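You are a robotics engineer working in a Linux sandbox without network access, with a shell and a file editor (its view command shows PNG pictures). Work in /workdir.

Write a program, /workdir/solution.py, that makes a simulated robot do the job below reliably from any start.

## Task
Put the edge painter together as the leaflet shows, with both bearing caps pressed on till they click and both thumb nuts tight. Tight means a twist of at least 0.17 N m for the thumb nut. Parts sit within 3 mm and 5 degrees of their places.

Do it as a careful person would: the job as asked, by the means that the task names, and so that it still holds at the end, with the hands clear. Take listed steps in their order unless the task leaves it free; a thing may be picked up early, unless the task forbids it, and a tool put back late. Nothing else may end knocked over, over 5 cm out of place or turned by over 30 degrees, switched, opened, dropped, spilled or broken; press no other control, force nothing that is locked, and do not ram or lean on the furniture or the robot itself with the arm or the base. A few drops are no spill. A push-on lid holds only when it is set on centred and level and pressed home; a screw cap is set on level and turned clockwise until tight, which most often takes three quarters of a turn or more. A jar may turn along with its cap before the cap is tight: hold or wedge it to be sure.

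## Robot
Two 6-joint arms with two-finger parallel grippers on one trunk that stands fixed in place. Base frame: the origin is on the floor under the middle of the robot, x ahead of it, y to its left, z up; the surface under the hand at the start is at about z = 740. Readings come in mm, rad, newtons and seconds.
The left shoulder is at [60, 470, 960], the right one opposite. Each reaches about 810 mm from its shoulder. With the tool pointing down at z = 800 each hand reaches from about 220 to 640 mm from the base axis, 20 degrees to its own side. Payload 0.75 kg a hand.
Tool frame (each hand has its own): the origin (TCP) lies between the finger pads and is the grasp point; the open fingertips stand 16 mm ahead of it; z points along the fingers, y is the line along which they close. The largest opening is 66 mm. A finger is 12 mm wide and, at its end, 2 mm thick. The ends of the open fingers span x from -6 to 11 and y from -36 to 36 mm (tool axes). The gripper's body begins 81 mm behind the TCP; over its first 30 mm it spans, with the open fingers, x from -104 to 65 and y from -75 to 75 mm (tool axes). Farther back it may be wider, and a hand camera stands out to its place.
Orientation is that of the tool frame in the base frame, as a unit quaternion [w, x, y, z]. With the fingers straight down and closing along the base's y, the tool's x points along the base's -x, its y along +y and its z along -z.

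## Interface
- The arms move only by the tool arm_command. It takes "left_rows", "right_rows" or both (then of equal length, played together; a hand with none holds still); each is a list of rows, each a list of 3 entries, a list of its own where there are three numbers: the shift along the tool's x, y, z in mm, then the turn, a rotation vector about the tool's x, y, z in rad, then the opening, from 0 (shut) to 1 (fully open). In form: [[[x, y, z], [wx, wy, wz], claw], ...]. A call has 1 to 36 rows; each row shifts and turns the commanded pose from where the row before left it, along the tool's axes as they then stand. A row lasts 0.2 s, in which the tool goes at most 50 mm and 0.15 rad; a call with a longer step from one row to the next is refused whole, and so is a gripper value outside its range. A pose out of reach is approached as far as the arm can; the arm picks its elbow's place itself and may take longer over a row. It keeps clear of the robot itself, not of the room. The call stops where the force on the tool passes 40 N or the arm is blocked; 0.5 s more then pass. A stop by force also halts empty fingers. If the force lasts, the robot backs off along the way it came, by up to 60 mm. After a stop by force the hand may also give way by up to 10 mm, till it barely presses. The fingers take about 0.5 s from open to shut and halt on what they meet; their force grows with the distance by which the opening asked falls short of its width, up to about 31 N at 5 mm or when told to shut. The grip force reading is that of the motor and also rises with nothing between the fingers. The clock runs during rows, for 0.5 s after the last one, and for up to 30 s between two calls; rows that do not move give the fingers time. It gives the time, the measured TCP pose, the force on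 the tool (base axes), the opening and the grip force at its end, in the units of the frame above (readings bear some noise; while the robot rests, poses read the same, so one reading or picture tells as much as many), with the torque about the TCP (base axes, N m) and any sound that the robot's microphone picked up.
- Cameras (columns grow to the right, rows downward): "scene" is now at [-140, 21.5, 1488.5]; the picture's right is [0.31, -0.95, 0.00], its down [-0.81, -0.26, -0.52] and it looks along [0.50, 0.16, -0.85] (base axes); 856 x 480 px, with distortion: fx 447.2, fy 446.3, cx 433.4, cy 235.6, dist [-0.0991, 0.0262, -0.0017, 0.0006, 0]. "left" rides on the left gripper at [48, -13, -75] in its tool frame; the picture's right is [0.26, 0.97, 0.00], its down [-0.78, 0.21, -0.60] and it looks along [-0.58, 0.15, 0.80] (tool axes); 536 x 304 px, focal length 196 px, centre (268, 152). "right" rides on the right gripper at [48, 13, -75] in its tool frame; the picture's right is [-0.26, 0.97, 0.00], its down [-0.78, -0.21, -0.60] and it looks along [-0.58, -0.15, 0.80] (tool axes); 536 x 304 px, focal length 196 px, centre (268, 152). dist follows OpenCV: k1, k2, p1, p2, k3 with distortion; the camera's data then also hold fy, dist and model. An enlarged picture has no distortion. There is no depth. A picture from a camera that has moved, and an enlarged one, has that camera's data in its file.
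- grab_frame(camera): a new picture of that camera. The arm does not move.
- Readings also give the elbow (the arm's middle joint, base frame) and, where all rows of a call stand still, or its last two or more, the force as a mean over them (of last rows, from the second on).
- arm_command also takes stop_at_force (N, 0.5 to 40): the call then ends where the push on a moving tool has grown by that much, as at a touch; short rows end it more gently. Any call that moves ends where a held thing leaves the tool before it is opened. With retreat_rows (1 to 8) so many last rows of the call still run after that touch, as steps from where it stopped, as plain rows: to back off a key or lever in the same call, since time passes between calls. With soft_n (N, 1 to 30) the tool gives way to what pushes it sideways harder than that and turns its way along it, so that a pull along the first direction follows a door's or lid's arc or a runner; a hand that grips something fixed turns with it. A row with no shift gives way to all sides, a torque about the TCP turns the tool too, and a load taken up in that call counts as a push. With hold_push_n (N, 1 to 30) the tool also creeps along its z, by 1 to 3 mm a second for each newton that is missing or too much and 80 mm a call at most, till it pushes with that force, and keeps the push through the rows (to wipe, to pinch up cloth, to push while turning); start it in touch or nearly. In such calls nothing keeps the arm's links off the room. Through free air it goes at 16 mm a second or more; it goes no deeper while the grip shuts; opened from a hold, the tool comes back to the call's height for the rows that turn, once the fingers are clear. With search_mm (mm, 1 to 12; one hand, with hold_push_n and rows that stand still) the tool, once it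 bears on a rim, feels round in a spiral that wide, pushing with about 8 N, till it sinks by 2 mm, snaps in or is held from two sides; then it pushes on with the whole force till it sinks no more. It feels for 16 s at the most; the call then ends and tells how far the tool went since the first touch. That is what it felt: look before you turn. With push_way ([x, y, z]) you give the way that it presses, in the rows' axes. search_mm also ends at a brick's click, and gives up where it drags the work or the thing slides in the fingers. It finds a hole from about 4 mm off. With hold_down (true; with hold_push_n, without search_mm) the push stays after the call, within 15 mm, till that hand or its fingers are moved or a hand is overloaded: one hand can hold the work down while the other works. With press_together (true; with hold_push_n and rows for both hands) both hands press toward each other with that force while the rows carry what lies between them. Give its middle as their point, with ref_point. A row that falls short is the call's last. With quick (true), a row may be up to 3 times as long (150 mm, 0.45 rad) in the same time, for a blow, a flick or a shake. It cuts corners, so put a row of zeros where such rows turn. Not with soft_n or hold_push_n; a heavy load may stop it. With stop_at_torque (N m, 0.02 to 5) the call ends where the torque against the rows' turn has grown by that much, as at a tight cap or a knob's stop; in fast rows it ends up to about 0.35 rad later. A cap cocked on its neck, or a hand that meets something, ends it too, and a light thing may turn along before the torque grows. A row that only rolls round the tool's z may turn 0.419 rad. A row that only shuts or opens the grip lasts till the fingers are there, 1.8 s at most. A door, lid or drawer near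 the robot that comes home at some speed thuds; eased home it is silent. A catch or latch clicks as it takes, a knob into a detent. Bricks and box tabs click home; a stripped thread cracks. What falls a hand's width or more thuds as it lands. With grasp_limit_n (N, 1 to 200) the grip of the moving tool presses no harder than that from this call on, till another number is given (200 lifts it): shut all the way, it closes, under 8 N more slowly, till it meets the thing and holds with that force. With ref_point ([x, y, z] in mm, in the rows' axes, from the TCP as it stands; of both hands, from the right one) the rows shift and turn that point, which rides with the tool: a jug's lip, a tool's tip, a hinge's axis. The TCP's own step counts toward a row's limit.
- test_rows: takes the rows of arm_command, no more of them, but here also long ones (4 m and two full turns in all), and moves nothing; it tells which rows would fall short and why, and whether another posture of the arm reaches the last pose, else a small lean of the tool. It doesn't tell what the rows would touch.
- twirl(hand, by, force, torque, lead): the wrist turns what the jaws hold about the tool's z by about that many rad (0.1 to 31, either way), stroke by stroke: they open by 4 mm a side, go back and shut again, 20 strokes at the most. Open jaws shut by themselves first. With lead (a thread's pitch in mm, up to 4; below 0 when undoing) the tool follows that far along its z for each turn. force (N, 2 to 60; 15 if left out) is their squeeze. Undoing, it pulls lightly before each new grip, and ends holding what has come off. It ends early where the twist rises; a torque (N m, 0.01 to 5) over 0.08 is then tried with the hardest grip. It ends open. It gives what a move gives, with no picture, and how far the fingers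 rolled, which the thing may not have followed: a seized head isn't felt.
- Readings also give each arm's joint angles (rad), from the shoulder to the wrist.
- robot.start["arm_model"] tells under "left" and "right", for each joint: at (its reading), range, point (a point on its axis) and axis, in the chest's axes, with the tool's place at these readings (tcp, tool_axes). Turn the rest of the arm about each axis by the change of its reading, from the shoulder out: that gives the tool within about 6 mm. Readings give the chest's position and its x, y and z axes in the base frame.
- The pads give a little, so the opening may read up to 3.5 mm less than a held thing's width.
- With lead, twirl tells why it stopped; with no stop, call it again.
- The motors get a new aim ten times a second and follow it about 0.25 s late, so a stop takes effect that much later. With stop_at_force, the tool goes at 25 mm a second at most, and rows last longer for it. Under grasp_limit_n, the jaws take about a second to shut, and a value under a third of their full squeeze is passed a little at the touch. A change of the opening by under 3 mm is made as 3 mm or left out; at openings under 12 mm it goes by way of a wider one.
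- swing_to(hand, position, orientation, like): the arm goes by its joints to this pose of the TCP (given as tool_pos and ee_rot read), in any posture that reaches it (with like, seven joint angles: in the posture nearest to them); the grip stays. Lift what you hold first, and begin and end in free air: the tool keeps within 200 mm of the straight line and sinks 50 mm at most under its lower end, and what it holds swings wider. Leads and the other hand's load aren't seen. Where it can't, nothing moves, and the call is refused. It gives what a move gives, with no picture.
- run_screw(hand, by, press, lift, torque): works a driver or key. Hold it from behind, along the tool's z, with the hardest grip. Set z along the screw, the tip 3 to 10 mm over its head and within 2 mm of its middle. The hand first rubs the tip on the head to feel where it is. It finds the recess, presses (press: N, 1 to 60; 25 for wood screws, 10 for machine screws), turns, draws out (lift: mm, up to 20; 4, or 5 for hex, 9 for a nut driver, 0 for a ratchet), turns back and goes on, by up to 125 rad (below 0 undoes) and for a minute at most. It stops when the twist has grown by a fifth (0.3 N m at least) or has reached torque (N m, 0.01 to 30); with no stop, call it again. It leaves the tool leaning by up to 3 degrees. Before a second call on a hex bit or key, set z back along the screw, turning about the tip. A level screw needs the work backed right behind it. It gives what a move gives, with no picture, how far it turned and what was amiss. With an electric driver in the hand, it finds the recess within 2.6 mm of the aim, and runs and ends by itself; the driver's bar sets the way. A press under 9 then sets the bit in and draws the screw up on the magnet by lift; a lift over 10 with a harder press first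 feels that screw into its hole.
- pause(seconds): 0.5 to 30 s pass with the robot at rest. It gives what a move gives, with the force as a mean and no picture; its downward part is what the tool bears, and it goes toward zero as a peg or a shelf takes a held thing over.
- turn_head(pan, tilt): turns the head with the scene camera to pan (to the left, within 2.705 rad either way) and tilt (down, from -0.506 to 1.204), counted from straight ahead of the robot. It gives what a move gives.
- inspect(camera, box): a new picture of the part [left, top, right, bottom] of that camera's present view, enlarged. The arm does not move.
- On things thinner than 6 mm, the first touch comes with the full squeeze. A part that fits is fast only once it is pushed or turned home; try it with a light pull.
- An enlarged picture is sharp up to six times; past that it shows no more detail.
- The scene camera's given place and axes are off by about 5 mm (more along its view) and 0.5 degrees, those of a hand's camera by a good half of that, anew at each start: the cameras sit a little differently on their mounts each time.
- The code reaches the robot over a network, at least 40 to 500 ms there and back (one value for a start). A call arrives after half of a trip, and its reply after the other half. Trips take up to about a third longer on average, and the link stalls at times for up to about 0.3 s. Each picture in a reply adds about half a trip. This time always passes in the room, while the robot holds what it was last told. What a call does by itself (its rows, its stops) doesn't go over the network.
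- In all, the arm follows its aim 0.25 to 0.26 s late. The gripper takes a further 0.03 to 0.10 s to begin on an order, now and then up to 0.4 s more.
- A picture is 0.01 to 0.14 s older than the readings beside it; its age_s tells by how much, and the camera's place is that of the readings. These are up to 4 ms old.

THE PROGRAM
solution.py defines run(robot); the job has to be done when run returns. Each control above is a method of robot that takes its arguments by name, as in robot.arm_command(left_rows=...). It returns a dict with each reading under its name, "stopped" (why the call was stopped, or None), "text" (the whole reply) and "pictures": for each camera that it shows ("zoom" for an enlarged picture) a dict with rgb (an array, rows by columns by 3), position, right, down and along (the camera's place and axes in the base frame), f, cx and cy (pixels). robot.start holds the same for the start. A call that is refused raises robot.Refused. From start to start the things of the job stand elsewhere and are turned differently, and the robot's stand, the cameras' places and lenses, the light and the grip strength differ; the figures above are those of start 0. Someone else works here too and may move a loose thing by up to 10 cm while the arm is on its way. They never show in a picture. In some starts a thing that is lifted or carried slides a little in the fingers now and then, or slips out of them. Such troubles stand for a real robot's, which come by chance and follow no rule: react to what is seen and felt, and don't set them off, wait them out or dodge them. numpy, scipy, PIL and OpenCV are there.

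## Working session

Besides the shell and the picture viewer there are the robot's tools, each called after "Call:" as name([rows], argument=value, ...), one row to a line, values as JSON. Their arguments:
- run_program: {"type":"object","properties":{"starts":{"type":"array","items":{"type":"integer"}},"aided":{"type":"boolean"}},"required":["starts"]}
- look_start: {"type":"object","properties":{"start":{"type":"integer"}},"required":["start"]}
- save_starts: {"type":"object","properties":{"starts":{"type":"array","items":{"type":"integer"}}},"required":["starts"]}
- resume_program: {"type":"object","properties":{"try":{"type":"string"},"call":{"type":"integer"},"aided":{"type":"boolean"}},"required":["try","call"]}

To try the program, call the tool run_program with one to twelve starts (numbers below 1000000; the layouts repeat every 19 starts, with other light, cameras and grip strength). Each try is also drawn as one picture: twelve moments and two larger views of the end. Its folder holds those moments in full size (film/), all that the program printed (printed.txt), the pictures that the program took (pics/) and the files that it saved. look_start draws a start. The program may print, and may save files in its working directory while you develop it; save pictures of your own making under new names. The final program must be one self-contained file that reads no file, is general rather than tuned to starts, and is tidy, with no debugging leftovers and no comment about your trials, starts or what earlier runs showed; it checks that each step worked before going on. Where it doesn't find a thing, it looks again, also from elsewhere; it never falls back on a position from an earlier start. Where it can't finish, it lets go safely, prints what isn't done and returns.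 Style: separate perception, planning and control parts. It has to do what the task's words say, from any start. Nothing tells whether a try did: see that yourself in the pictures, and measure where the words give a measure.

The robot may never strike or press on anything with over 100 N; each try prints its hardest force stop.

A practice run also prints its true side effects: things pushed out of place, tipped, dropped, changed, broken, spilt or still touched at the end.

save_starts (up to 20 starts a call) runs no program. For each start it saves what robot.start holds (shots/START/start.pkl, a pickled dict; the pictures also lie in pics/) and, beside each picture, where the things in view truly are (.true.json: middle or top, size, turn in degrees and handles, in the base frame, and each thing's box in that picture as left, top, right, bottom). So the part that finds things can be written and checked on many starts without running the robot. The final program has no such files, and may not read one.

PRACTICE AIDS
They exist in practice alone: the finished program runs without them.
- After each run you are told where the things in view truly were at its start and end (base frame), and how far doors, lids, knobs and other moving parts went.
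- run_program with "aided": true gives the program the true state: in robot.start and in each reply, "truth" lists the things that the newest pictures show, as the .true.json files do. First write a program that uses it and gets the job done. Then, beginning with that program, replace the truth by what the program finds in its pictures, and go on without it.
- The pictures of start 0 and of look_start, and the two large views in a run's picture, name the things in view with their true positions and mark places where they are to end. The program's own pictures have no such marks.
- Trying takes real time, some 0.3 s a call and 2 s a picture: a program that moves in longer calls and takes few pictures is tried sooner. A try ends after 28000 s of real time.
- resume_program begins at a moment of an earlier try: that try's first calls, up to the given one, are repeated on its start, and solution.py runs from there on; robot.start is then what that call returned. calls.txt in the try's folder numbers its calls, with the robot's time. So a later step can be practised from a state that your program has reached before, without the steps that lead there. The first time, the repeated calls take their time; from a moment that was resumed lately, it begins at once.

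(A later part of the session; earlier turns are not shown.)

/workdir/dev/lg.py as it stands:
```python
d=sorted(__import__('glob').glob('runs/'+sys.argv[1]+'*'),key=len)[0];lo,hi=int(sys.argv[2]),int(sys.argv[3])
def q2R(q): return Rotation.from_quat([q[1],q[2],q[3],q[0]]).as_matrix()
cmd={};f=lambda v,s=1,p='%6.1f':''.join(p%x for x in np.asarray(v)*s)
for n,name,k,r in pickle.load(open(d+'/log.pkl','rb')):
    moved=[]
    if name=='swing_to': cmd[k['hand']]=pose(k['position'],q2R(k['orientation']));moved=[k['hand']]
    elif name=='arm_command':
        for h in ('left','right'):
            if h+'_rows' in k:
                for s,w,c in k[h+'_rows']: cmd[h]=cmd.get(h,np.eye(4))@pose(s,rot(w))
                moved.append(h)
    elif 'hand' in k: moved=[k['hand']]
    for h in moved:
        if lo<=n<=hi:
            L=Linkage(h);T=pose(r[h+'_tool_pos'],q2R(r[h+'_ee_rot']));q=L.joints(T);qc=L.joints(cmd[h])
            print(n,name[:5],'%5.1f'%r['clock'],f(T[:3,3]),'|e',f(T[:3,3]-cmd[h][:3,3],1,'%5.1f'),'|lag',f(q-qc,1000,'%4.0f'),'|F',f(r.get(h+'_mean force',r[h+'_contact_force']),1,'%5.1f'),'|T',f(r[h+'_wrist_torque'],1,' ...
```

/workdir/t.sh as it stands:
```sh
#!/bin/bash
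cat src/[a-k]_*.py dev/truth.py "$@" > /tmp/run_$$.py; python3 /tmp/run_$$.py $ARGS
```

```bash
cd /workdir && ls && wc -l src/* && cat mk.sh && cat src/l_skills.py
```

```text
__pycache__
chk.py
data
dev
mj.py
mk.sh
mont.py
nf.sh
o.sh
old
pics
r.sh
rs.sh
runs
shots
solution.py
src
start0
sub.py
t.sh
tr.sh
v
    98 src/a_geom.py
    63 src/b_kin.py
   148 src/c_shape.py
   240 src/d_parts.py
   233 src/e_fit.py
    90 src/f_world.py
    67 src/g_calib.py
   135 src/g_find.py
   237 src/h_sight.py
   259 src/j_plan.py
   260 src/k_arm.py
   293 src/l_skills.py
   124 src/m_job.py
  2247 total
#!/bin/bash
cat src/[a-z]_*.py dev/truth.py dev/harness.py "$@" > solution.py; python3 -m py_compile solution.py


# ======================================================================== control: skills

class Skills:
    """What the hands can do. One arm works at a time, while the other is parked."""
    SEATED = 2.6  # the height over its seat above which a part has not gone in
    HOLE_SHADE, PRESS_GAP = 0.85, 14.0
    STROKE, NUT_GAP, NUT_DEPTH, NUT_PUSH = 5.3, 31.0, 4.5, 9.0
    NUT_CAUGHT, NUT_DOWN = 4.6, 2.4  # heights over its seat below which a nut has caught the thread, and is on the deck
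    TIGHT, FIRM = 0.18, 0.24  # N m

    def __init__(self, robot, world):
        self.world = world
        self.arms = [Arm(robot, world, hand) for hand in ("left", "right")]
        self.sight, self.planner = Sight(robot, world), Planner(world, self.arms)

    def park(self, but=None):
        for arm in self.arms:
            if arm is not but:
                arm.park()

    def _go(self, arm, tool, gap=None):
        self.park(but=arm)
        if arm.load is None:
            arm.claw = (gap or Gripper.WIDEST) / Gripper.WIDEST
        arm.travel(tool)

    def withdraw(self):
        """Backs the arms out of whatever they were doing. What they carry stays in the fingers."""
        for arm in self.arms:
            if arm.aim is not None and not arm.parked:
                with contextlib.suppress(Trouble):
                    arm.relax()
                with contextlib.suppress(Trouble):
                    if arm.load is None:
                        arm.open_to(arm.gap + 6)
                    arm.slide(arm.tool() @ shift(z=-30) if arm.load is None else shift(z=30) @ arm.tool(), free=False)

    def calibrate(self, arm):
        """Finds the camera's place on the hand, and from a few views of the mat how the arm truly stands."""
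        for count in range(4):
            self._go(arm, self.planner.calibration_view(arm, count == 0))
            for gap in (30, Gripper.WIDEST) * (count < 2):
                arm.open_to(gap)
                self.sight.find_mount(arm)
            self.sight.look(arm, apply(arm.tool() @ arm.mount, corners((-60, -40, 200), (60, 40, 200))))
        arm.calibrated = True

    def _view(self, thing, point, distance, facing=EZ):
        """Brings a free hand's camera to look at a point; gives its arm, or None if no hand gets there."""
        arm, tool, _ = self.planner.view(thing, point, distance, facing)
        if arm:
            self._go(arm, tool)
        return arm

    def sweep(self):
        """Searches the workplace with the hands' cameras till no thing is lost."""
        for y, x in itertools.product((0, -140, 140, -280, 260), (-160, -20, 120)):
            point = apply(self.world.mat, (x, y, 0))
            arm = self.world.lost() and self._view(None, point, 260)
            if arm:
                with contextlib.suppress(Trouble):
                    self.sight.look(arm, point + corners((-70, -70, 0), (70, 70, 0)))
                    self.sight.seek_nearby()

    def examine(self, thing):
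        """Makes sure on which side a thing lies, and which way a cap's holes face."""
        point, sides = thing.pose[:3, 3], [unit(side * thing.pose[:3, 2] + 0.3 * EZ) for side in (1, -1)]
        facing = min(sides, key=lambda side: self.planner.view(thing, point, 200, side)[2]) if thing.kind is CAP else EZ
        arm = self._view(thing, point, 200, facing)
        if arm is None:
            raise Trouble("no camera gets a view of the " + thing.kind.name)
        self.sight.rest_of(arm, thing)
        if thing.kind is CAP:
            flips = [UPRIGHT, turn(EY, np.pi)]
            shades = [self.sight.hole_shade(thing.pose @ flip) for flip in flips]
            for k, flip in enumerate(flips):
                face = -(thing.pose @ flip)[:3, 2]
                if shades[k] is None and (shades[1 - k] or 1) > self.HOLE_SHADE and face[2] > -0.5:
                    self.sight.look_at(self._view(thing, point, 200, unit(face + 0.3 * EZ)) or arm, thing)
                    shades[k] = self.sight.hole_shade(thing.pose @ flip)
            thing.pose = thing.pose @ flips[np.argmin([shade or self.HOLE_SHADE for shade in shades])]
        thing.examined = True

    def _take_hold(self, move):
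        arm, thing = move.arm, move.thing
        self._go(arm, move.taking(thing.pose) @ shift(z=-50), move.wide)
        self.sight.look_at(arm, thing)
        arm.poise(move.taking(thing.pose), 6.0)
        self.sight.look_at(arm, thing)
        target, planned = move.taking(thing.pose), inv(move.grip)
        arm.settle(target, 1.0)
        if not arm.shut_on(move.width):
            raise Trouble("the fingers missed the " + thing.kind.name)
        miss = offset(inv(arm.tool()) @ target @ planned, planned)
        arm.take(thing, move.width, nudged(planned, miss * (1, 0, 1, 0, 1, 0)))

    def _let_go(self, move):
        move.arm.release(move.parting)
        move.arm.slide(move.arm.tool() @ shift(z=-35))

    def transfer(self, move):
        """Takes a thing, unless it is in the hand already, and brings it to the move's goal."""
        arm = move.arm
        if arm.load is None:
            self._take_hold(move)
            self.sight.watch_load(arm, lifted=False)
            arm.slide(shift(z=35) @ arm.tool(), free=False)
        if move.seat is None:
            self._set_down(move)
        else:
            self._insert(move)

    def _set_down(self, move):
        arm, thing = move.arm, move.thing

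        def tool(height):
            axes = (move.goal @ move.grip)[:3, :3]
            return pose(move.goal[:3, 3] + height * EZ - axes @ arm.hold[:3, 3], axes)

        self._go(arm, tool(22))
        with contextlib.suppress(Trouble):
            self.sight.watch_load(arm)
        arm.poise(tool(0), 6.0)
        arm.line_up(tool(0), 6.0, 10, 1.5)
        if arm.lower(tool(0)[2, 3], 0.7 * arm.LIGHT_PUSH) > 7:
            raise Trouble("something is in the way of the " + thing.kind.name)
        note("release", offset(arm.tool(), tool(0)))
        thing.put(move.goal, 2, 2)
        self._let_go(move)
        self.sight.look_at(arm, thing)
        note("put down", offset(thing.pose, move.goal))

    def drag(self, move):
        """Slides the frame over the table, since it is too heavy to lift."""
        arm, frame = move.arm, move.thing
        self._take_hold(move)
        try:
            arm.drag(move.goal @ inv(frame.pose) @ arm.tool())
            arm.relax()
        finally:
            step = offset(arm.tool() @ arm.hold, frame.pose)
            frame.put(nudged(frame.pose, step * (1, 1, 0, 0, 0, 1)), 2, 2)
            self._let_go(move)
        self.sight.look_at(arm, frame)
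        note("dragged", offset(frame.pose, move.goal))

    def _insert(self, move):
        """Lines the thing in hand up with its seat and lowers it home; tries again from wherever it catches."""
        arm, thing, frame = move.arm, move.thing, self.world.frame
        level, end = ENTRY[thing.kind], REST_HEIGHT.get(thing.kind, 0.0)

        def tool(height):
            return shift(z=height) @ frame.pose @ move.seat @ inv(arm.hold)

        def height():
            return arm.tool()[2, 3] - tool(0)[2, 3]

        def watch():
            self.sight.watch_load(arm)
            self.sight.confirm(frame)
            if thing.kind is not ROLLER and norm(rotvec(arm.hold @ move.grip)) > 9 * DEG:
                raise Trouble("the %s has turned in the fingers" % thing.kind.name)

        def sinks(touch, depth):
            """Bears lightly on the thing at the height touch, and feels round till it has sunk below depth."""
            arm.lower(tool(touch)[2, 3], arm.LIGHT_PUSH)
            note("lowered", thing.kind.name, offset(arm.tool(), tool(touch)))
            for radius in (2.0, 3.3, 4.6):
                if height() > depth:
                    arm.rub(tool(touch), radius)
                    note("rubbed", offset(arm.tool(), tool(touch)))
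            return height() <= depth

        self._go(arm, tool(level + 24))
        watch()
        for attempt in range(4):
            arm.poise(tool(level), 7.0)
            watch()
            arm.line_up(pose(0.7 * (attempt > 1) * rot(EZ * 2.1 * attempt)[0]) @ tool(level), 7.0, thing.kind.radius, 0.55)
            if sinks(level, level - 2.2):
                if height() > end + 5:
                    arm.slide(tool(end + 2), 5.0, False)
                if sinks(end, end + self.SEATED):
                    break
        else:
            raise Trouble("the %s does not go into its place" % thing.kind.name)
        arm.relax()
        thing.seat, thing.clicked = shift(z=end) @ move.seat, False
        self._let_go(move)

    def check_seat(self, thing):
        """Looks whether a thing sits on its seat, also from elsewhere. If it does not, it counts as loose or lost."""
        frame, arm = self.world.frame, next((arm for arm in self.arms if not arm.parked), None)
        for side in range(3):
            if side or arm is None:
                arm = self._view(frame, (frame.pose @ thing.seat)[:3, 3], 160, unit(EZ + rot(EZ * 2.1 * side)[0] * 0.6))
            place = arm and self.sight.seat_error(arm, thing)
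            if place is not None and thing.kind.sits(place, thing.seat):
                if thing.kind is TROUGH:
                    thing.seat = shift(np.clip(place[0, 3], -1, 1) - thing.seat[0, 3]) @ thing.seat
                return
        if thing.kind is NUT and place is not None and NUT.sits(place, shift(z=-THREAD_LENGTH) @ thing.seat):
            place = place @ OVERTURNED  # it slides down the stud if it is upside down
        thing.seat, thing.done = None, False
        thing.pose, thing.covariance = None if place is None else frame.pose @ place, spread(1.5, 2.5)
        raise Trouble("the %s does not sit in its place" % thing.kind.name)

    def clip(self, cap):
        """Presses on a cap with the fingertips, harder and harder, till it clicks. It may have clicked as it was set on."""
        frame, home = self.world.frame, shift(z=SEATS[CAP][0][2, 3] - cap.seat[2, 3]) @ cap.seat
        arm, grip = self.planner.presser(home)

        def tool(height):
            return shift(z=height) @ frame.pose @ grip

        self._go(arm, tool(24), self.PRESS_GAP)
        self.sight.look_at(arm, frame)
        arm.poise(tool(REST_HEIGHT[CAP]), 6.0)
        self.sight.look_at(arm, frame)
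        arm.line_up(tool(REST_HEIGHT[CAP]), 6.0, 10, 0.9)
        arm.lower(tool(REST_HEIGHT[CAP])[2, 3], arm.LIGHT_PUSH)
        cap.clicked |= self.world.heard("snap")
        for force in (14, 20, 25)[:2 if cap.clicked else 3]:
            miss = offset(arm.tool(), tool(0))
            note("pressing", force, miss, cap.clicked)
            if miss[2] < -3 or norm(miss[:2]) > 5:
                raise Trouble("the fingers have slid off the bearing cap")
            arm.press(force)
            if self.world.heard("snap"):
                cap.seat, cap.clicked = home, True
                break
        note("pressed", cap.clicked, offset(arm.tool(), tool(0)))
        arm.relax()
        arm.slide(arm.tool() @ shift(z=-35))
        if not cap.clicked:
            raise Trouble("the bearing cap does not click")

    def _over_nut(self, arm, nut, aside, roll):
        """The pose in which the upright hand holds a nut, aside of its TCP, with its last joint at the reading roll."""
        centre = (self.world.frame.pose @ nut.seat)[:3, 3]
        return upright(arm, centre + (Gripper.TIP[2] - self.NUT_DEPTH) * EZ, roll) @ shift(-aside)

    def _grip_nut(self, arm, nut, aside, roll):
        """Turns the open hand back, measures the nut's height and takes hold of it anew. Gives that height over its seat."""
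        side, home = arm.linkage.side, SEATS[NUT][0][2, 3]
        arm.relax()
        arm.open_to(self.NUT_GAP)
        arm.roll(side * (arm.q[5] - roll), pace=0.4, rest=1)
        place = self.sight.seat_error(arm, nut)
        if place is None or norm(place[:2, 3] - nut.seat[:2, 3]) > 3:
            raise Trouble("the thumb nut is not on its stud")
        nut.seat = shift(z=np.clip(place[2, 3], home, home + THREAD_LENGTH + 1) - nut.seat[2, 3]) @ nut.seat
        target = self._over_nut(arm, nut, aside, roll)
        arm.line_up(target, 0.0, 12, 0.9)
        if abs(arm.tool()[2, 3] - target[2, 3]) > 2.2:
            arm.poise(target, 5.0)
            arm.settle(target, 0.9)
        arm.relax()
        note("at nut", offset(arm.tool(), target), nut.seat[2, 3] - home)
        if not arm.shut_on(NUT.widths[0]):
            raise Trouble("the fingers missed the thumb nut on its stud")
        return nut.seat[2, 3] - home

    def screw(self, nut):
        """Runs a nut down its stud stroke by stroke, till it is on the deck and resists with the twist asked for."""
        arm = self.planner.turner((self.world.frame.pose @ nut.seat)[:3, 3])
        start, stopped, stops = arm.linkage.side * self.STROKE / 2, False, 0
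        self._go(arm, shift(z=25) @ self._over_nut(arm, nut, 2.0, start), self.NUT_GAP)
        self.sight.look_at(arm, self.world.frame)
        arm.poise(self._over_nut(arm, nut, 2.0, start), 1.5)
        for _ in range(13):
            aside, angle = (3.5, 1.5) if stopped else (2.0, self.STROKE)
            height = self._grip_nut(arm, nut, aside, start)
            if height > self.NUT_CAUGHT:
                arm.press(self.NUT_PUSH)
            stopped = arm.roll(angle, aside, stop_at_torque=self.TIGHT)
            note("stroke", stopped, arm.q[5], arm.twist, arm.gap)
            stops += stopped and height < self.NUT_DOWN
            if stops == 2:
                break
            nut.seat = shift(z=-min(height, THREAD_PITCH * angle / (2 * np.pi)) * (not stopped)) @ nut.seat
        if not stops:
            raise Trouble("the thumb nut does not get tight")
        for _ in range(2):
            self._grip_nut(arm, nut, 3.5, start)
            stopped = arm.roll(1.0, 3.5, stop_at_torque=self.FIRM)
            note("firmed", stopped, arm.q[5], arm.twist, arm.gap)
            if stopped:
                break
        arm.open_to(self.NUT_GAP)
        arm.slide(arm.tool() @ shift(z=-30))
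```

```bash
cd /workdir && cat src/k_arm.py src/m_job.py
```

```text
# ======================================================================== control: one arm

class Arm:
    """One arm. Poses that it is given or tells are true ones, as far as its calibration knows.

    Each joint trails its command by a play that depends on the way it last moved. The arm learns these lags, and
    commands a joint that is to stay put to the middle of its play.
    """
    STIFFNESS = np.array([250.0, 165.0, 320.0, 150.0, 150.0, 50.0])
    SCATTER = np.array([0.8, 0.0, 3.0, 2.5, 2.8, 3.0]) * 1e-3
    SHOULDER, LIGHT_PUSH = np.eye(6)[1], 0.012

    def __init__(self, robot, world, hand):
        self.robot, self.world, self.hand = robot, world, hand
        self.linkage = Linkage(hand)
        self.calibration = Calibration(self.linkage)
        self.q, self.aim, self.claw, self.gap, self.twist = None, None, 1.0, Gripper.WIDEST, 0.0
        self.load, self.hold, self.load_width = None, None, 0.0
        self.calibrated = False
        self.lags, self.home = np.zeros((2, 6)), pose(self.linkage.shoulder + (270, 0, 90), rot(EY * np.pi))
        self._note(robot.start)
        self.given_mount = inv(self.linkage.tool(self.q)) @ Picture(robot.start["pictures"][hand]).camera
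        self.mount, self.mount_covariance = self.given_mount, spread(3.5, 0.3)

    def _note(self, reply):
        w, *xyz = reply[self.hand + "_ee_rot"]
        tool = pose(reply[self.hand + "_tool_pos"], Rotation.from_quat([*xyz, w]).as_matrix())
        self._note_joints(self.linkage.fused(np.delete(reply[self.hand + "_joint angles"], 2), tool))
        self.gap = float(reply[self.hand + "_finger_gap"])
        self.twist = -float(self.linkage.tool(self.q)[:3, 2] @ reply[self.hand + "_wrist_torque"])
        self.world.sounds += str(reply.get("heard") or "")

    def _note_joints(self, q):
        self.calibration.fade(0.0 if self.q is None else norm(q - self.q))
        self.q = q

    def note_camera(self, camera):
        self._note_joints(self.linkage.fused(self.q, camera @ inv(self.given_mount)))

    def tool(self):
        return self.calibration.tool(self.q)

    def joints(self, tool):
        q = self.calibration.joints(tool)
        if not self.linkage.allows(q, -0.04):
            raise Trouble("the arm can't reach a pose")
        return q

    def _command(self, q, way):
        """The command that brings each joint to q if it moves forward (way 1), backward (-1) or not at all (0)."""
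        load = self.linkage.loads(q)[1]
        lags = self.lags + 1e-3 * np.array([[-3.3, 1.3 * load - 4, -3.3, -2.8, -6, -5], [2.9, 4 * load + 13, 15, 4, 4, 3]])
        return q - (lags[0] * (1 + way) + lags[1] * (1 - way)) / 2

    def _learn(self, wanted, way):
        miss = (self.q - wanted).clip(-0.008, 0.008) * (0.3, 0.3, 0.3, 0.2, 0.2, 0.2)
        self.lags = (self.lags + miss * np.array([way > 0.9, way < -0.9])).clip(-0.015, 0.015)

    def jump(self, q):
        """Goes by the joints. This also makes the command known again after the robot has changed it."""
        command = self._command(q, np.zeros(6))
        aim = self.linkage.tool(command)
        x, y, z, w = Rotation.from_matrix(aim[:3, :3]).as_quat().tolist()
        try:
            reply = self.robot.swing_to(hand=self.hand, position=aim[:3, 3].tolist(), orientation=[w, x, y, z],
                                        like=np.insert(command, 2, 0).tolist())
        except self.robot.Refused:
            self.aim = self.linkage.tool(self.q) if self.aim is None else self.aim
            return
        self._note(reply)
        self.aim = self.linkage.tool(self.q) if reply["stopped"] else aim

    def _play(self, aims, rest, **options):
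        """Commands the poses in turn, a row each, and some rows that stand still. Tells why the robot stopped, if it did."""
        steps = [inv(before) @ after for before, after in zip([self.aim] + aims, aims)]
        rows = [[step[:3, 3].tolist(), rotvec(step).tolist(), self.claw] for step in steps + [np.eye(4)] * rest]
        for first in range(0, len(rows), 36):
            try:
                reply = self.robot.arm_command(**{self.hand + "_rows": rows[first:first + 36]}, **options)
                self._note(reply)
            except self.robot.Refused as refusal:
                reply = {"stopped": str(refusal)}
            if reply["stopped"]:
                self.aim = self.linkage.tool(self.q)
                self.jump(self.q)
                return reply["stopped"]
        self.aim = aims[-1] if aims else self.aim

    def _send(self, commands, pace, rest=1):
        """Leads the command through joint angles, by at most pace mm a row."""
        aims = [self.aim]
        for command in commands:
            start, step = aims[-1], offset(self.linkage.tool(command), aims[-1])
            count = int(max(norm(step[:3]) / pace, norm(step[3:]) / 0.14)) + 1
            aims += [nudged(start, step * (k + 1) / count) for k in range(count)]
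        reason = self._play(aims[1:], rest)
        if self.load is not None and self.gap < self.load_width - 5:
            name, self.load.held, self.load = self.load.kind.name, False, None
            raise Trouble("the %s slipped out of the fingers" % name)
        if reason:
            raise Trouble(reason)

    def _follow(self, path, pace, free=True):
        """Goes through joint readings."""
        steps = np.diff([self.q, *path], axis=0)
        ways = np.tanh(steps * len(path) / 0.003)
        commands = [self._command(q, way) for q, way in zip(path, ways)]
        if norm(offset(self.linkage.tool(self._command(self.q, ways[0])), self.aim)[:3]) > pace:
            self._send([self._command(self.q, 0.8 * ways[0])], 40, 0)
        self._send(commands, pace)
        if free:
            self._learn(path[-1], ways[-1])

    def _line(self, tool):
        start = self.tool()
        step = offset(tool, start)
        count = int(max(norm(step[:3]) / 15, norm(step[3:]) / 0.1)) + 1
        return [self.joints(nudged(start, step * (k + 1) / count)) for k in range(count)]

    def slide(self, tool, pace=18.0, free=True):
        """Goes straight to a pose."""
        self._follow(self._line(tool), pace, free)

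    def drag(self, tool):
        """Goes straight to a pose with a thing that rubs on the table."""
        self._send([self._command(q, np.zeros(6)) for q in self._line(tool)], 5.0, 2)

    def _skin(self):
        points = Gripper.shape(Gripper.WIDEST).skin
        return points if self.load is None else np.vstack([points, apply(self.hold, self.load.kind.shape.skin)])

    def _raised(self, q):
        """The posture lifted till hand and load are above all things, and drawn in as far as that needs."""
        tool, skin = self.calibration.tool(q), self._skin()
        lift = max(World.ABOVE_ALL - apply(tool, skin)[:, 2].min(), 0)
        inward = unit((self.linkage.shoulder - tool[:3, 3]) * (1, 1, 0))
        for pull in range(0, 120, 5):
            place = pose(lift * EZ + pull * inward) @ tool
            raised = self.calibration.joints(place)
            if self.linkage.allows(raised, -0.04) and (self.world.mat is None or self.world.room(apply(place, skin)).min() > 8):
                return raised
        return q

    def travel(self, tool):
        """Goes over all things to a pose."""
        goal = self.joints(tool)
        first, last = self._raised(self.q), self._raised(goal)
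        count = int(np.abs(last - first).max() / 0.12) + 1
        path = [self._raised(first + (last - first) * k / count) for k in range(count + 1)]
        path = [q for q in path if min(norm(q - self.q), norm(q - goal)) > 0.01]
        self._follow(path + [goal], 48.0 if self.load is None else 35.0)

    @property
    def parked(self):
        return self.aim is not None and norm(self.tool()[:3, 3] - self.home[:3, 3]) < 40

    def park(self):
        """Goes to rest at its own side, out of the scene camera's view."""
        if not self.parked:
            if self.aim is not None:
                self.travel(self.home)
            self.jump(self.joints(self.home))

    def _lowered(self, q, height):
        """The posture in which the shoulder alone has brought the tool to a height."""
        q = q.copy()
        for _ in range(2):
            q[1] += (height - self.calibration.tool(q)[2, 3]) / self.linkage.jacobian(q)[2, 1]
        return q

    def poise(self, tool, above, pace=12.0):
        """Goes to where the shoulder alone still has to lower the tool by some mm to reach the pose."""
        self.slide(self.calibration.tool(self._lowered(self.joints(tool), tool[2, 3] + above)), pace)

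    def line_up(self, tool, above, size, tolerance):
        """Hovers some mm above a pose, and trims the other joints till lowering the shoulder alone would meet it.

        size is that of the thing in hand.
        """
        weights, level = np.diag([1, 1, 1, 15 + 0.3 * size, 15 + 0.3 * size, size]), tool[2, 3]
        for attempt in range(12):
            landing = self._lowered(self.q, level)
            error = weights @ offset(tool @ shift(z=12), self.calibration.tool(landing) @ shift(z=12))
            if norm(error) < tolerance * (1 + 0.1 * attempt) and self.tool()[2, 3] < level + above + 6:
                break
            jacobian = weights @ self.linkage.jacobian(landing)
            reach = np.linalg.norm(jacobian - np.outer(jacobian[:, 1], jacobian[2] / jacobian[2, 1]), axis=0)
            options = []
            for used in list(itertools.product((0, 1), (1,), (0, 1), (0, 1), (0, 1), (0, 1)))[1:]:
                step = np.linalg.lstsq(jacobian * used, error, rcond=None)[0]
                options.append((norm(jacobian @ step - error) ** 2 + 0.4 * norm(self.SCATTER * reach * used) ** 2, step * used))
            wanted = self.q + 0.85 * min(options, key=lambda option: option[0])[1] * (1 - self.SHOULDER)
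            if not -3 < self.calibration.tool(wanted)[2, 3] - level - above < 5:
                wanted = self._lowered(wanted, level + above)
            way = np.sign(wanted - self.q)
            self._send([self._command(wanted, way + 0.25 * (-1) ** attempt * self.SHOULDER * (way == 0))], 40, int(way[1] != 0))
            self._learn(wanted, way)
        note("lined up", attempt, norm(error), self.tool()[2, 3] - level)

    def lower(self, height, push=0.0):
        """Lowers the tool with the shoulder alone, and commands that joint farther by the angle push.

        Tells how far above the height the tool has come to rest.
        """
        start = self.q
        self._send([self._command(start, 0.8 * self.SHOULDER)], 40, 0)
        self._send([self._command(self._lowered(start, height) + push * self.SHOULDER, self.SHOULDER)], 5.0)
        return self.tool()[2, 3] - height

    def settle(self, tool, tolerance):
        """Comes down to a pose from just above it, and again if that ends too far off."""
        for attempt in range(3):
            if attempt:
                self.poise(tool, 5.0)
            self.line_up(tool, 5.0, 10, tolerance)
            self.lower(tool[2, 3])
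            note("settled", offset(self.tool(), tool))
            if np.abs(offset(self.tool(), tool)[:3]).max() < 1.3 + tolerance:
                break

    def rub(self, tool, radius):
        """Leads the tool round a small level circle about a pose with the wrist alone; the other joints keep up their push."""
        angles = np.linspace(0, 2 * np.pi, 9) + radius
        circle = radius * np.column_stack([np.cos(angles), np.sin(angles), 0 * angles])
        by_wrist = np.vstack([np.zeros((3, 3)), np.linalg.inv(self.linkage.jacobian(self.q)[[0, 1, 5], 3:])])
        centre = self.linkage.joints(self.aim) + by_wrist @ (0.8 * offset(tool, self.tool())[[0, 1, 5]].clip(-3, 3))
        self._send([*(centre + circle @ by_wrist.T), centre], 40)

    def press(self, force, pace=5.0):
        """Bears down from a touch with about this force."""
        torques = self.linkage.jacobian(self.q)[2] * -1e-3 * force
        self._send([self._command(self.q, np.zeros(6)) + torques / self.STIFFNESS], pace, 3)

    def relax(self):
        self._send([self._command(self.q, np.zeros(6))], 20, 0)

    def roll(self, angle, aside=0.0, pace=0.148, rest=0, **options):
        """Turns the hand about a line along the fingers, aside of the TCP toward its x. Tells whether it was stopped."""
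        count = int(abs(angle) / pace) + 1
        aims = [self.aim @ shift(aside) @ turn(EZ, angle * (k + 1) / count) @ shift(-aside) for k in range(count)]
        return self._play(aims, rest, **options) is not None

    def open_to(self, gap):
        self.claw = float(np.clip(gap / Gripper.WIDEST, 0, 1))
        self._send([], 1, 2)

    def shut_on(self, width):
        """Shuts the fingers, and tells whether they hold something of that width."""
        self.open_to(0)
        return -4.5 < self.gap - width < 2

    def take(self, thing, width, hold):
        self.load, self.load_width, self.hold, thing.held = thing, width, hold, True

    def release(self, gap):
        if self.load is not None:
            self.load.held, self.load = False, None
        self.open_to(gap)


# ======================================================================== the job

class Job:
    """The leaflet's steps in their order. After any trouble the arms back out, and the step begins anew with a look round."""
    HEAD_POSES = ((0.0, 0.85), (0.15, 0.95), (-0.15, 0.75))
    PATIENCE = 20

    def __init__(self, robot):
        self.robot, self.world = robot, World()
        self.skills = Skills(robot, self.world)
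        self.sight, self.planner = self.skills.sight, self.skills.planner
        world = self.world
        self.parts = [world.trough, world.wiper, world.roller, *world.caps, world.deck, *world.nuts]
        self.head_poses = itertools.cycle(self.HEAD_POSES)

    def _persist(self, step, thing):
        """Repeats a step till it has worked. If the same goes wrong twice running, the thing is sought anew."""
        last = None
        while thing.failures < self.PATIENCE:
            try:
                return step(thing)
            except Trouble as trouble:
                if str(trouble) == last and thing.loose:
                    thing.miss()
                last, thing.failures = str(trouble), thing.failures + 1
                print("Trouble:", trouble)
                note("TROUBLE", trouble)
                self.skills.withdraw()
        raise Trouble("too much went wrong with the " + thing.kind.name)

    def _look_round(self, needed):
        """Brings the world up to date, and makes sure that the needed things are found."""
        self.skills.park()
        if self.world.mat is None:
            pan, tilt = next(self.head_poses)
            self.robot.turn_head(pan=pan, tilt=tilt)
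        self.sight.survey()
        for arm in self.skills.arms:
            if not arm.calibrated:
                self.skills.calibrate(arm)
        if any(thing in needed for thing in self.world.lost()):
            self.skills.sweep()
        for thing in self.world.lost():
            if thing in needed:
                raise Trouble("the %s is nowhere to be seen" % thing.kind.name)

    def _bring_frame(self):
        """Clears the frame's way and drags it to where the arms can build on it."""
        for _ in range(8):
            move, path, in_way = self.planner.drag()
            if move is None:
                return
            if not in_way:
                self.skills.drag(move)
            elif in_way[0].examined:
                self.skills.transfer(self.planner.next_move(in_way[0], False, path))
            else:
                self.skills.examine(in_way[0])

    def _free_hands(self, direct=False):
        """Puts down what a hand still holds; if direct, on its seat."""
        for arm in self.skills.arms:
            if arm.load is not None:
                if self.world.frame.pose is None:
                    self._look_round([self.world.frame])
                self.skills.transfer(self.planner.next_move(arm.load, direct))

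    def _prepare(self, frame):
        self._free_hands()
        self._look_round(self.world.things if frame.failures < 2 else [frame])
        self._bring_frame()

    def _install(self, thing):
        if thing.held:
            self._free_hands(direct=thing.failures % 2 == 1)
        else:
            self._look_round([self.world.frame, thing])
        for _ in range(6):
            if thing.seat is None:
                if not thing.examined:
                    self.skills.examine(thing)
                self.skills.transfer(self.planner.next_move(thing))
        if thing.seat is None:
            raise Trouble("the %s does not get to its place" % thing.kind.name)
        self.skills.check_seat(thing)
        if thing.kind is CAP:
            self.skills.clip(thing)
            self.skills.check_seat(thing)
        if thing.kind is NUT:
            self.skills.screw(thing)
        thing.done = True

    def unfinished(self):
        """The parts that are not done, in the leaflet's order. After a pop the caps have to be pressed again."""
        if self.world.heard("pop"):
            for cap in self.world.caps:
                cap.done, cap.failures = False, cap.failures + 1
        return [thing for thing in self.parts if not thing.done]

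    def assemble(self):
        self._persist(self._prepare, self.world.frame)
        while self.unfinished():
            self._persist(self._install, self.unfinished()[0])

    def leave(self):
        """Puts down what a hand still holds, and takes the hands clear."""
        with contextlib.suppress(Trouble):
            self._free_hands()
        for arm in self.skills.arms:
            with contextlib.suppress(Trouble):
                arm.park()


def run(robot):
    job = Job(robot)
    try:
        job.assemble()
    except Trouble as trouble:
        print("Giving up:", trouble)
    job.leave()
    missing = [thing.kind.name for thing in job.unfinished()]
    print("Not done: " + ", ".join(missing) if missing else "The edge painter is put together.")
```

```bash
cd /workdir && ARGS="041_start91 226 242" ./t.sh dev/lg.py 2>&1 | cut -c1-220; grep -n "note(" src/*.py | grep -v "_note(" | cut -c1-150; cat src/a_geom.py | head -40; python3 -c "import pyflakes" ; python3 -c "import pylint"
```

```text
228 arm_c 306.4  601.3  36.2 764.6 |e  -7.8  6.2-35.9 |lag    0  50   1   7   5  -8 |F   0.1  0.7  0.1 |T  -0.03 -0.10  0.01 |g 29.1 
229 arm_c 307.7  601.8  35.3 797.8 |e  -6.0  4.2-40.3 |lag    1  64 -15   8  11  -2 |F   4.6 -4.1 -1.9 |T  -0.05 -0.04 -0.05 |g 29.1 
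230 arm_c 312.5  505.4  -2.6 792.6 |e  -1.9  0.8 -5.4 |lag   -1  10  -3   1   8  -4 |F   1.2 -1.1  1.0 |T   0.01  0.07 -0.07 |g 29.1 
233 arm_c 314.2  508.7  -2.9 777.5 |e  -4.6  1.6 -8.6 |lag    2   9   8  -3   4  -0 |F  -1.2  2.6  1.9 |T   0.06  0.05 -0.07 |g 29.1 
234 arm_c 315.0  509.1  -2.2 777.1 |e  -2.7  2.8-10.8 |lag   -1  13   8   1  -3  -6 |F  -1.1  0.3  0.3 |T  -0.02 -0.01  0.02 |g 29.1 
235 arm_c 316.6  507.4  -1.1 768.5 |e  -0.8  1.2 -3.3 |lag   -0   3   5  -0  -3   6 |F  -3.2  2.4  6.5 |T  -0.02  0.00  0.00 |g 29.1 
236 arm_c 317.4  505.9  -2.3 769.5 |e  -2.3 -0.0 -2.3 |lag    2   2   3  -0   3   3 |F  -5.6  4.8  7.5 |T   0.05  0.00 -0.06 |g 36.4 stopped in row 1 (left hand): the force on the tool passed i
237 swing 318.2  506.1  -1.5 769.0 |e  -5.6  5.1-22.3 |lag    1  28  10  -7  -4   6 |F  -1.5  1.1  0.6 |T  -0.11 -0.06  0.03 |g 35.4 
238 arm_c 319.4  506.1  -1.6 769.2 |e  -5.8  4.1-21.5 |lag   -0  31   4   2   2  -5 |F   1.1 -0.5 -0.1 |T  -0.02 -0.02  0.00 |g 44.5 
239 arm_c 320.6  506.0  -1.1 769.0 |e  -5.9  4.6-21.7 |lag    0  31   3  -5   4   3 |F  -1.1 -0.3  1.0 |T  -0.03 -0.04  0.07 |g 50.4 
240 arm_c 322.0  504.6  17.3 792.8 |e  -8.2  3.9-32.8 |lag    3  49   4  -0  -0   0 |F   4.1 -3.4 -2.2 |T   0.01  0.10 -0.04 |g 50.4 
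241 arm_c 327.2  323.7 475.11053.4 |e   4.0 -0.2 -5.7 |lag   -1  24  -1   5  -7  -9 |F   2.2 -0.2  1.4 |T  -0.02 -0.09  0.01 |g 50.4 
242 swing 327.9  322.6 475.51052.7 |e   0.0  1.0 -4.7 |lag   -2  11   5  -2  -1  -4 |F   0.0  0.7 -0.2 |T  -0.01 -0.08 -0.03 |g 50.4 
src/g_find.py:120:                    note("   guess", kind.name, 0, apply(inv(self.mat), body.pose[:3, 3]), body.support, body.count, score)
src/h_sight.py:41:        note("mat", mat.pose[:2, 3], mat.support)
src/h_sight.py:60:                note("survey misses", thing.kind.name, body.support, body.count)
src/h_sight.py:84:            note("found", thing.kind.name, thing.pose is not None and thing.pose[:3, 3], thing.pose is not None and thing.pose[2, :3
src/h_sight.py:112:        note("mount", arm.hand, fingers.support, offset(camera.pose, arm.given_mount))
src/h_sight.py:169:        note("   measured", body.support, near.support, far.support)
src/h_sight.py:184:                note("sought", thing.kind.name, offset(other.pose, body.pose), body.support, other.support, other.count)
src/h_sight.py:200:        note("hold", thing.kind.name, offset(inv(tool) @ body.pose, arm.hold), body.support, body.count)
src/h_sight.py:212:        note("seated", thing.kind.name, offset(inv(frame.pose) @ body.pose, thing.seat), body.support, body.count)
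src/h_sight.py:221:        note("rest", thing.kind.name, score, body and body.pose[2, :3])
src/h_sight.py:236:        note("holes", np.array(light), -unit(inv(view)[:3, 3])[2], max(light[:2]) / min(light[2:]))
src/k_arm.py:200:        note("lined up", attempt, norm(error), self.tool()[2, 3] - level)
src/k_arm.py:219:            note("settled", offset(self.tool(), tool))
src/l_skills.py:129:        note("release", offset(arm.tool(), tool(0)))
src/l_skills.py:133:        note("put down", offset(thing.pose, move.goal))
src/l_skills.py:147:        note("dragged", offset(frame.pose, move.goal))
src/l_skills.py:169:            note("lowered", thing.kind.name, offset(arm.tool(), tool(touch)))
src/l_skills.py:173:                    note("rubbed", offset(arm.tool(), tool(touch)))
src/l_skills.py:227:            note("pressing", force, miss, cap.clicked)
src/l_skills.py:234:        note("pressed", cap.clicked, offset(arm.tool(), tool(0)))
src/l_skills.py:261:        note("at nut", offset(arm.tool(), target), nut.seat[2, 3] - home)
src/l_skills.py:279:            note("stroke", stopped, arm.q[5], arm.twist, arm.gap)
src/l_skills.py:289:            note("firmed", stopped, arm.q[5], arm.twist, arm.gap)
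src/m_job.py:29:                note("TROUBLE", trouble)
"""Assembles the edge painter with two soft arms that are guided by their hand cameras.

Lengths are in mm and angles in rad; a pose is a 4 x 4 matrix. The file has five parts: geometry,
models of the things, perception, planning and control; the job itself comes last.
"""
import contextlib
import itertools

import cv2
import numpy as np
from scipy.spatial import ConvexHull
from scipy.spatial.transform import Rotation

# ======================================================================== geometry

DEG = np.pi / 180
EX, EY, EZ = np.eye(3)


def rot(vector):
    """Rotation matrix of a rotation vector."""
    return cv2.Rodrigues(np.asarray(vector, float))[0]


def rotvec(matrix):
    return Rotation.from_matrix(matrix[:3, :3]).as_rotvec()


def pose(position=(0, 0, 0), rotation=None):
    result = np.eye(4)
    result[:3, 3] = position
    if rotation is not None:
        result[:3, :3] = rotation
    return result


def poses(positions, rotations):
    result = np.zeros(rotations.shape[:-2] + (4, 4))
    result[..., :3, :3], result[..., :3, 3], result[..., 3, 3] = rotations, positions, 1
    return resultTraceback (most recent call last):
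  File "<string>", line 1, in <module>
    import pyflakes
ModuleNotFoundError: No module named 'pyflakes'
Traceback (most recent call last):
  File "<string>", line 1, in <module>
    import pylint
ModuleNotFoundError: No module named 'pylint'
```

```bash
cd /workdir && cat chk.py; cat dev/harness.py; ls runs | tail -5; ls runs/041_start91 | head -30
```

```text
import sys,glob,pickle,numpy as np,re
SEAT={'paint trough':[(0,0,763)],'paint wiper':[(26.5,0,775),(-26.5,0,775)],'paint roller':[(0,0,779)],'guide deck':[(0,0,798)],'bearing cap':[(0,23.5,792),(0,-23.5,792)],'thumb nut':[(62,28,800),(-62,-28,800)]}
for d in sorted(glob.glob('runs/%s_start*'%sys.argv[1]),key=lambda s:int(s.split('start')[1])):
    log=pickle.load(open(d+'/log.pkl','rb'));last={};heard=[]
    for n,name,k,r in log:
        if r.get('heard'): heard.append(r['heard'])
        T=r.get('truth') or [];f=[t for t in T if t['name']=='edge painter frame']
        if not f: continue
        f=f[0];a=np.radians(f['yaw']);R=np.array([[np.cos(a),np.sin(a)],[-np.sin(a),np.cos(a)]])
        for t in T:
            if t['name'] in SEAT:
                p=np.r_[R@(np.array(t['centre'][:2])-f['centre'][:2]),t['centre'][2]]
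                e=[np.linalg.norm(p-s) for s in SEAT[t['name']]];k=int(np.argmin(e))
                turn=abs((t['yaw']-f['yaw']+90)%180-90) if t['name']!='thumb nut' else 0
                if e[k]<15: last[t['name'],k if len(e)>1 and 'wiper' not in t['name'] else 0]=(e[k],turn,t['tilt'] if 'roller' not in t['name'] else 0)
    w=np.max(list(last.values()),0) if last else None
    notes=open(d+'/notes.txt').read()
    print(d[5:],'parts',len(last),'worst mm %.1f turn %d tilt %d'%tuple(w),'| heard',{h:heard.count(h) for h in set(heard)},'| firmed',re.findall(r'firmed (\w)',notes),'| troubles',notes.count('TROUBLE'))
class Log:
    def __init__(s,robot): s.r=robot; s.log=[]; s.start=robot.start; s.n=0; s.Refused=robot.Refused; s.clock=0; s.truth=robot.start.get('truth')
    def __getattr__(s,n):
        def f(**k):
            try: r=getattr(s.r,n)(**k)
            except s.Refused as e: s.n+=1;note('REFUSED',n,e);raise
            s.n+=1; s.clock=r.get('clock',s.clock)
            if r.get('truth'): s.truth=r['truth']
            extra={a:b for a,b in r.items() if a not in s.start and not a.endswith('mean force') and a not in ('stopped','text','pictures','taken','stops so far') and 'allow a turn' not in a and 'times;' not in a and not a.startswith('stopped in')}
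            if extra or r.get('stopped'): note('EXTRA',n,r.get('stopped'),extra)
            s.log.append((s.n,n,k,{a:(b if a!='pictures' else {c:{x:y for x,y in p.items() if x!='rgb'} for c,p in b.items()}) for a,b in r.items()}))
            return r
        return f
LOG=None;LOOKS=[];NOTES=[]
def fmt(a):
    if isinstance(a,np.ndarray) and a.shape==(6,): return '[%s | %s]'%(' '.join('%.1f'%x for x in a[:3]),' '.join('%.1f'%x for x in a[3:]/DEG))
    if isinstance(a,(float,np.floating)): return '%.2f'%a
    return str(a).replace('\n',' ; ')
def note(*a): NOTES.append('%d %s'%(LOG.n,' '.join(fmt(x) for x in a)))
def draw(pic,cam,bodies):
    im=np.ascontiguousarray(np.clip(255*(pic.rgb[...,::-1].clip(0)/255)**0.7,0,255).astype('u1'))
    t=Traces(pic,cam,bodies,4)
    if len(t.body):
        gap,tr=t.match(np.zeros(len(t.body)),0.9)
        for p,w in zip(t.pixels,tr):
            cv2.circle(im,tuple(int(v) for v in np.round(p*16)),12,(0,255,0) if w>0.4 else (0,0,255),-1,cv2.LINE_AA,4)
    return im
def hook():
    look,measure,transfer,drag=Sight.look,Sight._measure,Skills.transfer,Skills.drag
    def look2(s,arm,*a,**k):
        before=arm.calibration.state.copy();t0=time.time()
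        rec=dict(hand=arm.hand,mount=arm.mount,gap=arm.gap,hold=arm.hold if arm.load else None,held=s.world.things.index(arm.load) if arm.load else None,things=[(t.kind.name,t.pose,t.covariance,t.seat,t.held) for t in s.world.things],mat=s.world.mat)
        try: look(s,arm,*a,**k)
        finally:
            cam=s.camera;bodies=[Body(MAT,s.world.mat)]+list(s.bodies.values())
            note('look',arm.hand,offset(arm.tool(),arm.calibration.tool(arm.q,before)),'sup %.2f n %d'%(cam.support,cam.count),' '.join('%s%d'%(t.kind.name.split()[-1][:2],100*b.support) for t,b in s.bodies.items() if b.count>=20),'%.1fs'%(time.time()-t0))
            cv2.imwrite('L%03d.jpg'%LOG.n,np.hstack([draw(p,cam,bodies) for p in s.pictures]))
            LOOKS.append(dict(rec,n=LOG.n,q=arm.q.copy(),cam=cam.pose,cov=cam.covariance))
    def measure2(s,thing,body,camera,*wide):
        b=measure(s,thing,body,camera,*wide)
        rest=[Body(x.shape,x.pose) for t,x in s.bodies.items() if t is not thing]
        cv2.imwrite('L%03d.jpg'%LOG.n,np.hstack([draw(p,camera,[Body(MAT,s.world.mat),b]+rest) for p in s.pictures]))
        return b
    def describe(m):
        th=m.thing;t=m.taking(th.pose);g=m.goal@m.grip
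        note('MOVE',th.kind.name,m.arm.hand,'w%d lean %d>%d skew %d'%(m.width,np.degrees(np.arccos(min(1,-t[2,2]))),np.degrees(np.arccos(min(1,-g[2,2]))),m.skew/DEG),th.pose[:2,3].round(),'->',m.goal[:2,3].round(),'seat' if m.seat is not None else '')
    def transfer2(s,m): describe(m);transfer(s,m)
    def drag2(s,m): describe(m);drag(s,m)
    Sight.look,Sight._measure,Skills.transfer,Skills.drag=look2,measure2,transfer2,drag2
main=run
def run(robot):
    global LOG
    LOG=Log(robot);hook();t0=time.time()
    try: main(LOG)
    except Exception:
        import traceback;note(traceback.format_exc());print(traceback.format_exc()[-700:])
    finally:
        print('calls',LOG.n,'clock %.0f real %.0f'%(LOG.clock,time.time()-t0))
        open('notes.txt','w').write('\n'.join(NOTES)+'\n')
        pickle.dump(LOG.log,open('log.pkl','wb'));pickle.dump(LOOKS,open('looks.pkl','wb'))
import io,base64
def _kinds(): return {k:v for k,v in globals().items() if isinstance(v,Kind)}
class _P(pickle.Pickler):
    def persistent_id(s,o):
        if isinstance(o,Log): return 'robot'
        if isinstance(o,(Picture,itertools.cycle)): return 'none'
        if isinstance(o,Kind): return next((k for k,v in _kinds().items() if v is o),None)
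        if isinstance(o,type) and o.__name__ in globals() and globals()[o.__name__] is o: return o.__name__
class _U(pickle.Unpickler):
    def persistent_load(s,i): return LOG if i=='robot' else None if i=='none' else globals()[i]
def save_state(job):
    sight=job.sight;keep=sight.pictures,sight.camera,sight.bodies;sight.pictures=sight.camera=sight.bodies=None
    try:
        with open('state_%d.pkl'%LOG.n,'wb') as f: _P(f).dump(job)
    except Exception as e: note('no state',e)
    sight.pictures,sight.camera,sight.bodies=keep
STATE=None;JOB=None
def hook_job():
    install,init,screw,insert=Job._install,Job.__init__,Skills.screw,Skills._insert
    def install2(s,thing):
        if thing.done: return
        save_state(s);note('STATE',thing.kind.name);install(s,thing)
    def init2(s,robot):
        global JOB
        JOB=s
        if STATE is None: return init(s,robot)
        s.__dict__.update(_U(io.BytesIO(base64.b64decode(STATE[1]))).load().__dict__);s.head_poses=itertools.cycle(s.HEAD_POSES);s.world.sounds='';s.world.leaflet_line=170;LOG.n=STATE[0]
    def screw2(s,nut): save_state(JOB);note('STATE screw');r=screw(s,nut);LOG.grab_frame(camera=[a for a in s.arms if not a.parked][0].hand);note('  final yaw',nut_yaws());return r
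    def insert2(s,m): save_state(JOB);note('STATE insert');insert(s,m)
    Job._install,Job.__init__,Skills.screw,Skills._insert=install2,init2,screw2,insert2
    prepare=Job._prepare
    Job._prepare=lambda s,f: None if STATE else prepare(s,f)
hook_job()
def nut_yaws():
    t=LOG.truth or []
    f=[x for x in t if 'painter frame' in x['name']]
    return f and (f[0]['centre'][:2],f[0]['yaw'],[(n['yaw']-f[0]['yaw'])%360 for n in t if 'thumb' in n['name'] and n['centre'][2]>760])
def hook_nut():
    grip,shut=Skills._grip_nut,Arm.shut_on
    def grip2(s,*a):
        h=grip(s,*a);note('  yaw',nut_yaws());return h
    def shut2(s,w):
        r=shut(s,w);note('  shut',s.gap,LOG.log[-1][3].get(s.hand+'_finger_force'));return r
    Skills._grip_nut,Arm.shut_on=grip2,shut2
hook_nut()
041_start91
041_start92
041_start93
041_start94
041_start97
L014.jpg
L023.jpg
L026.jpg
L030.jpg
L041.jpg
L050.jpg
L053.jpg
L058.jpg
L063.jpg
L066.jpg
L071.jpg
L076.jpg
L084.jpg
L087.jpg
L090.jpg
L100.jpg
L108.jpg
L111.jpg
L118.jpg
L123.jpg
L126.jpg
L139.jpg
L146.jpg
L149.jpg
L156.jpg
L161.jpg
L164.jpg
L175.jpg
L182.jpg
L185.jpg
```

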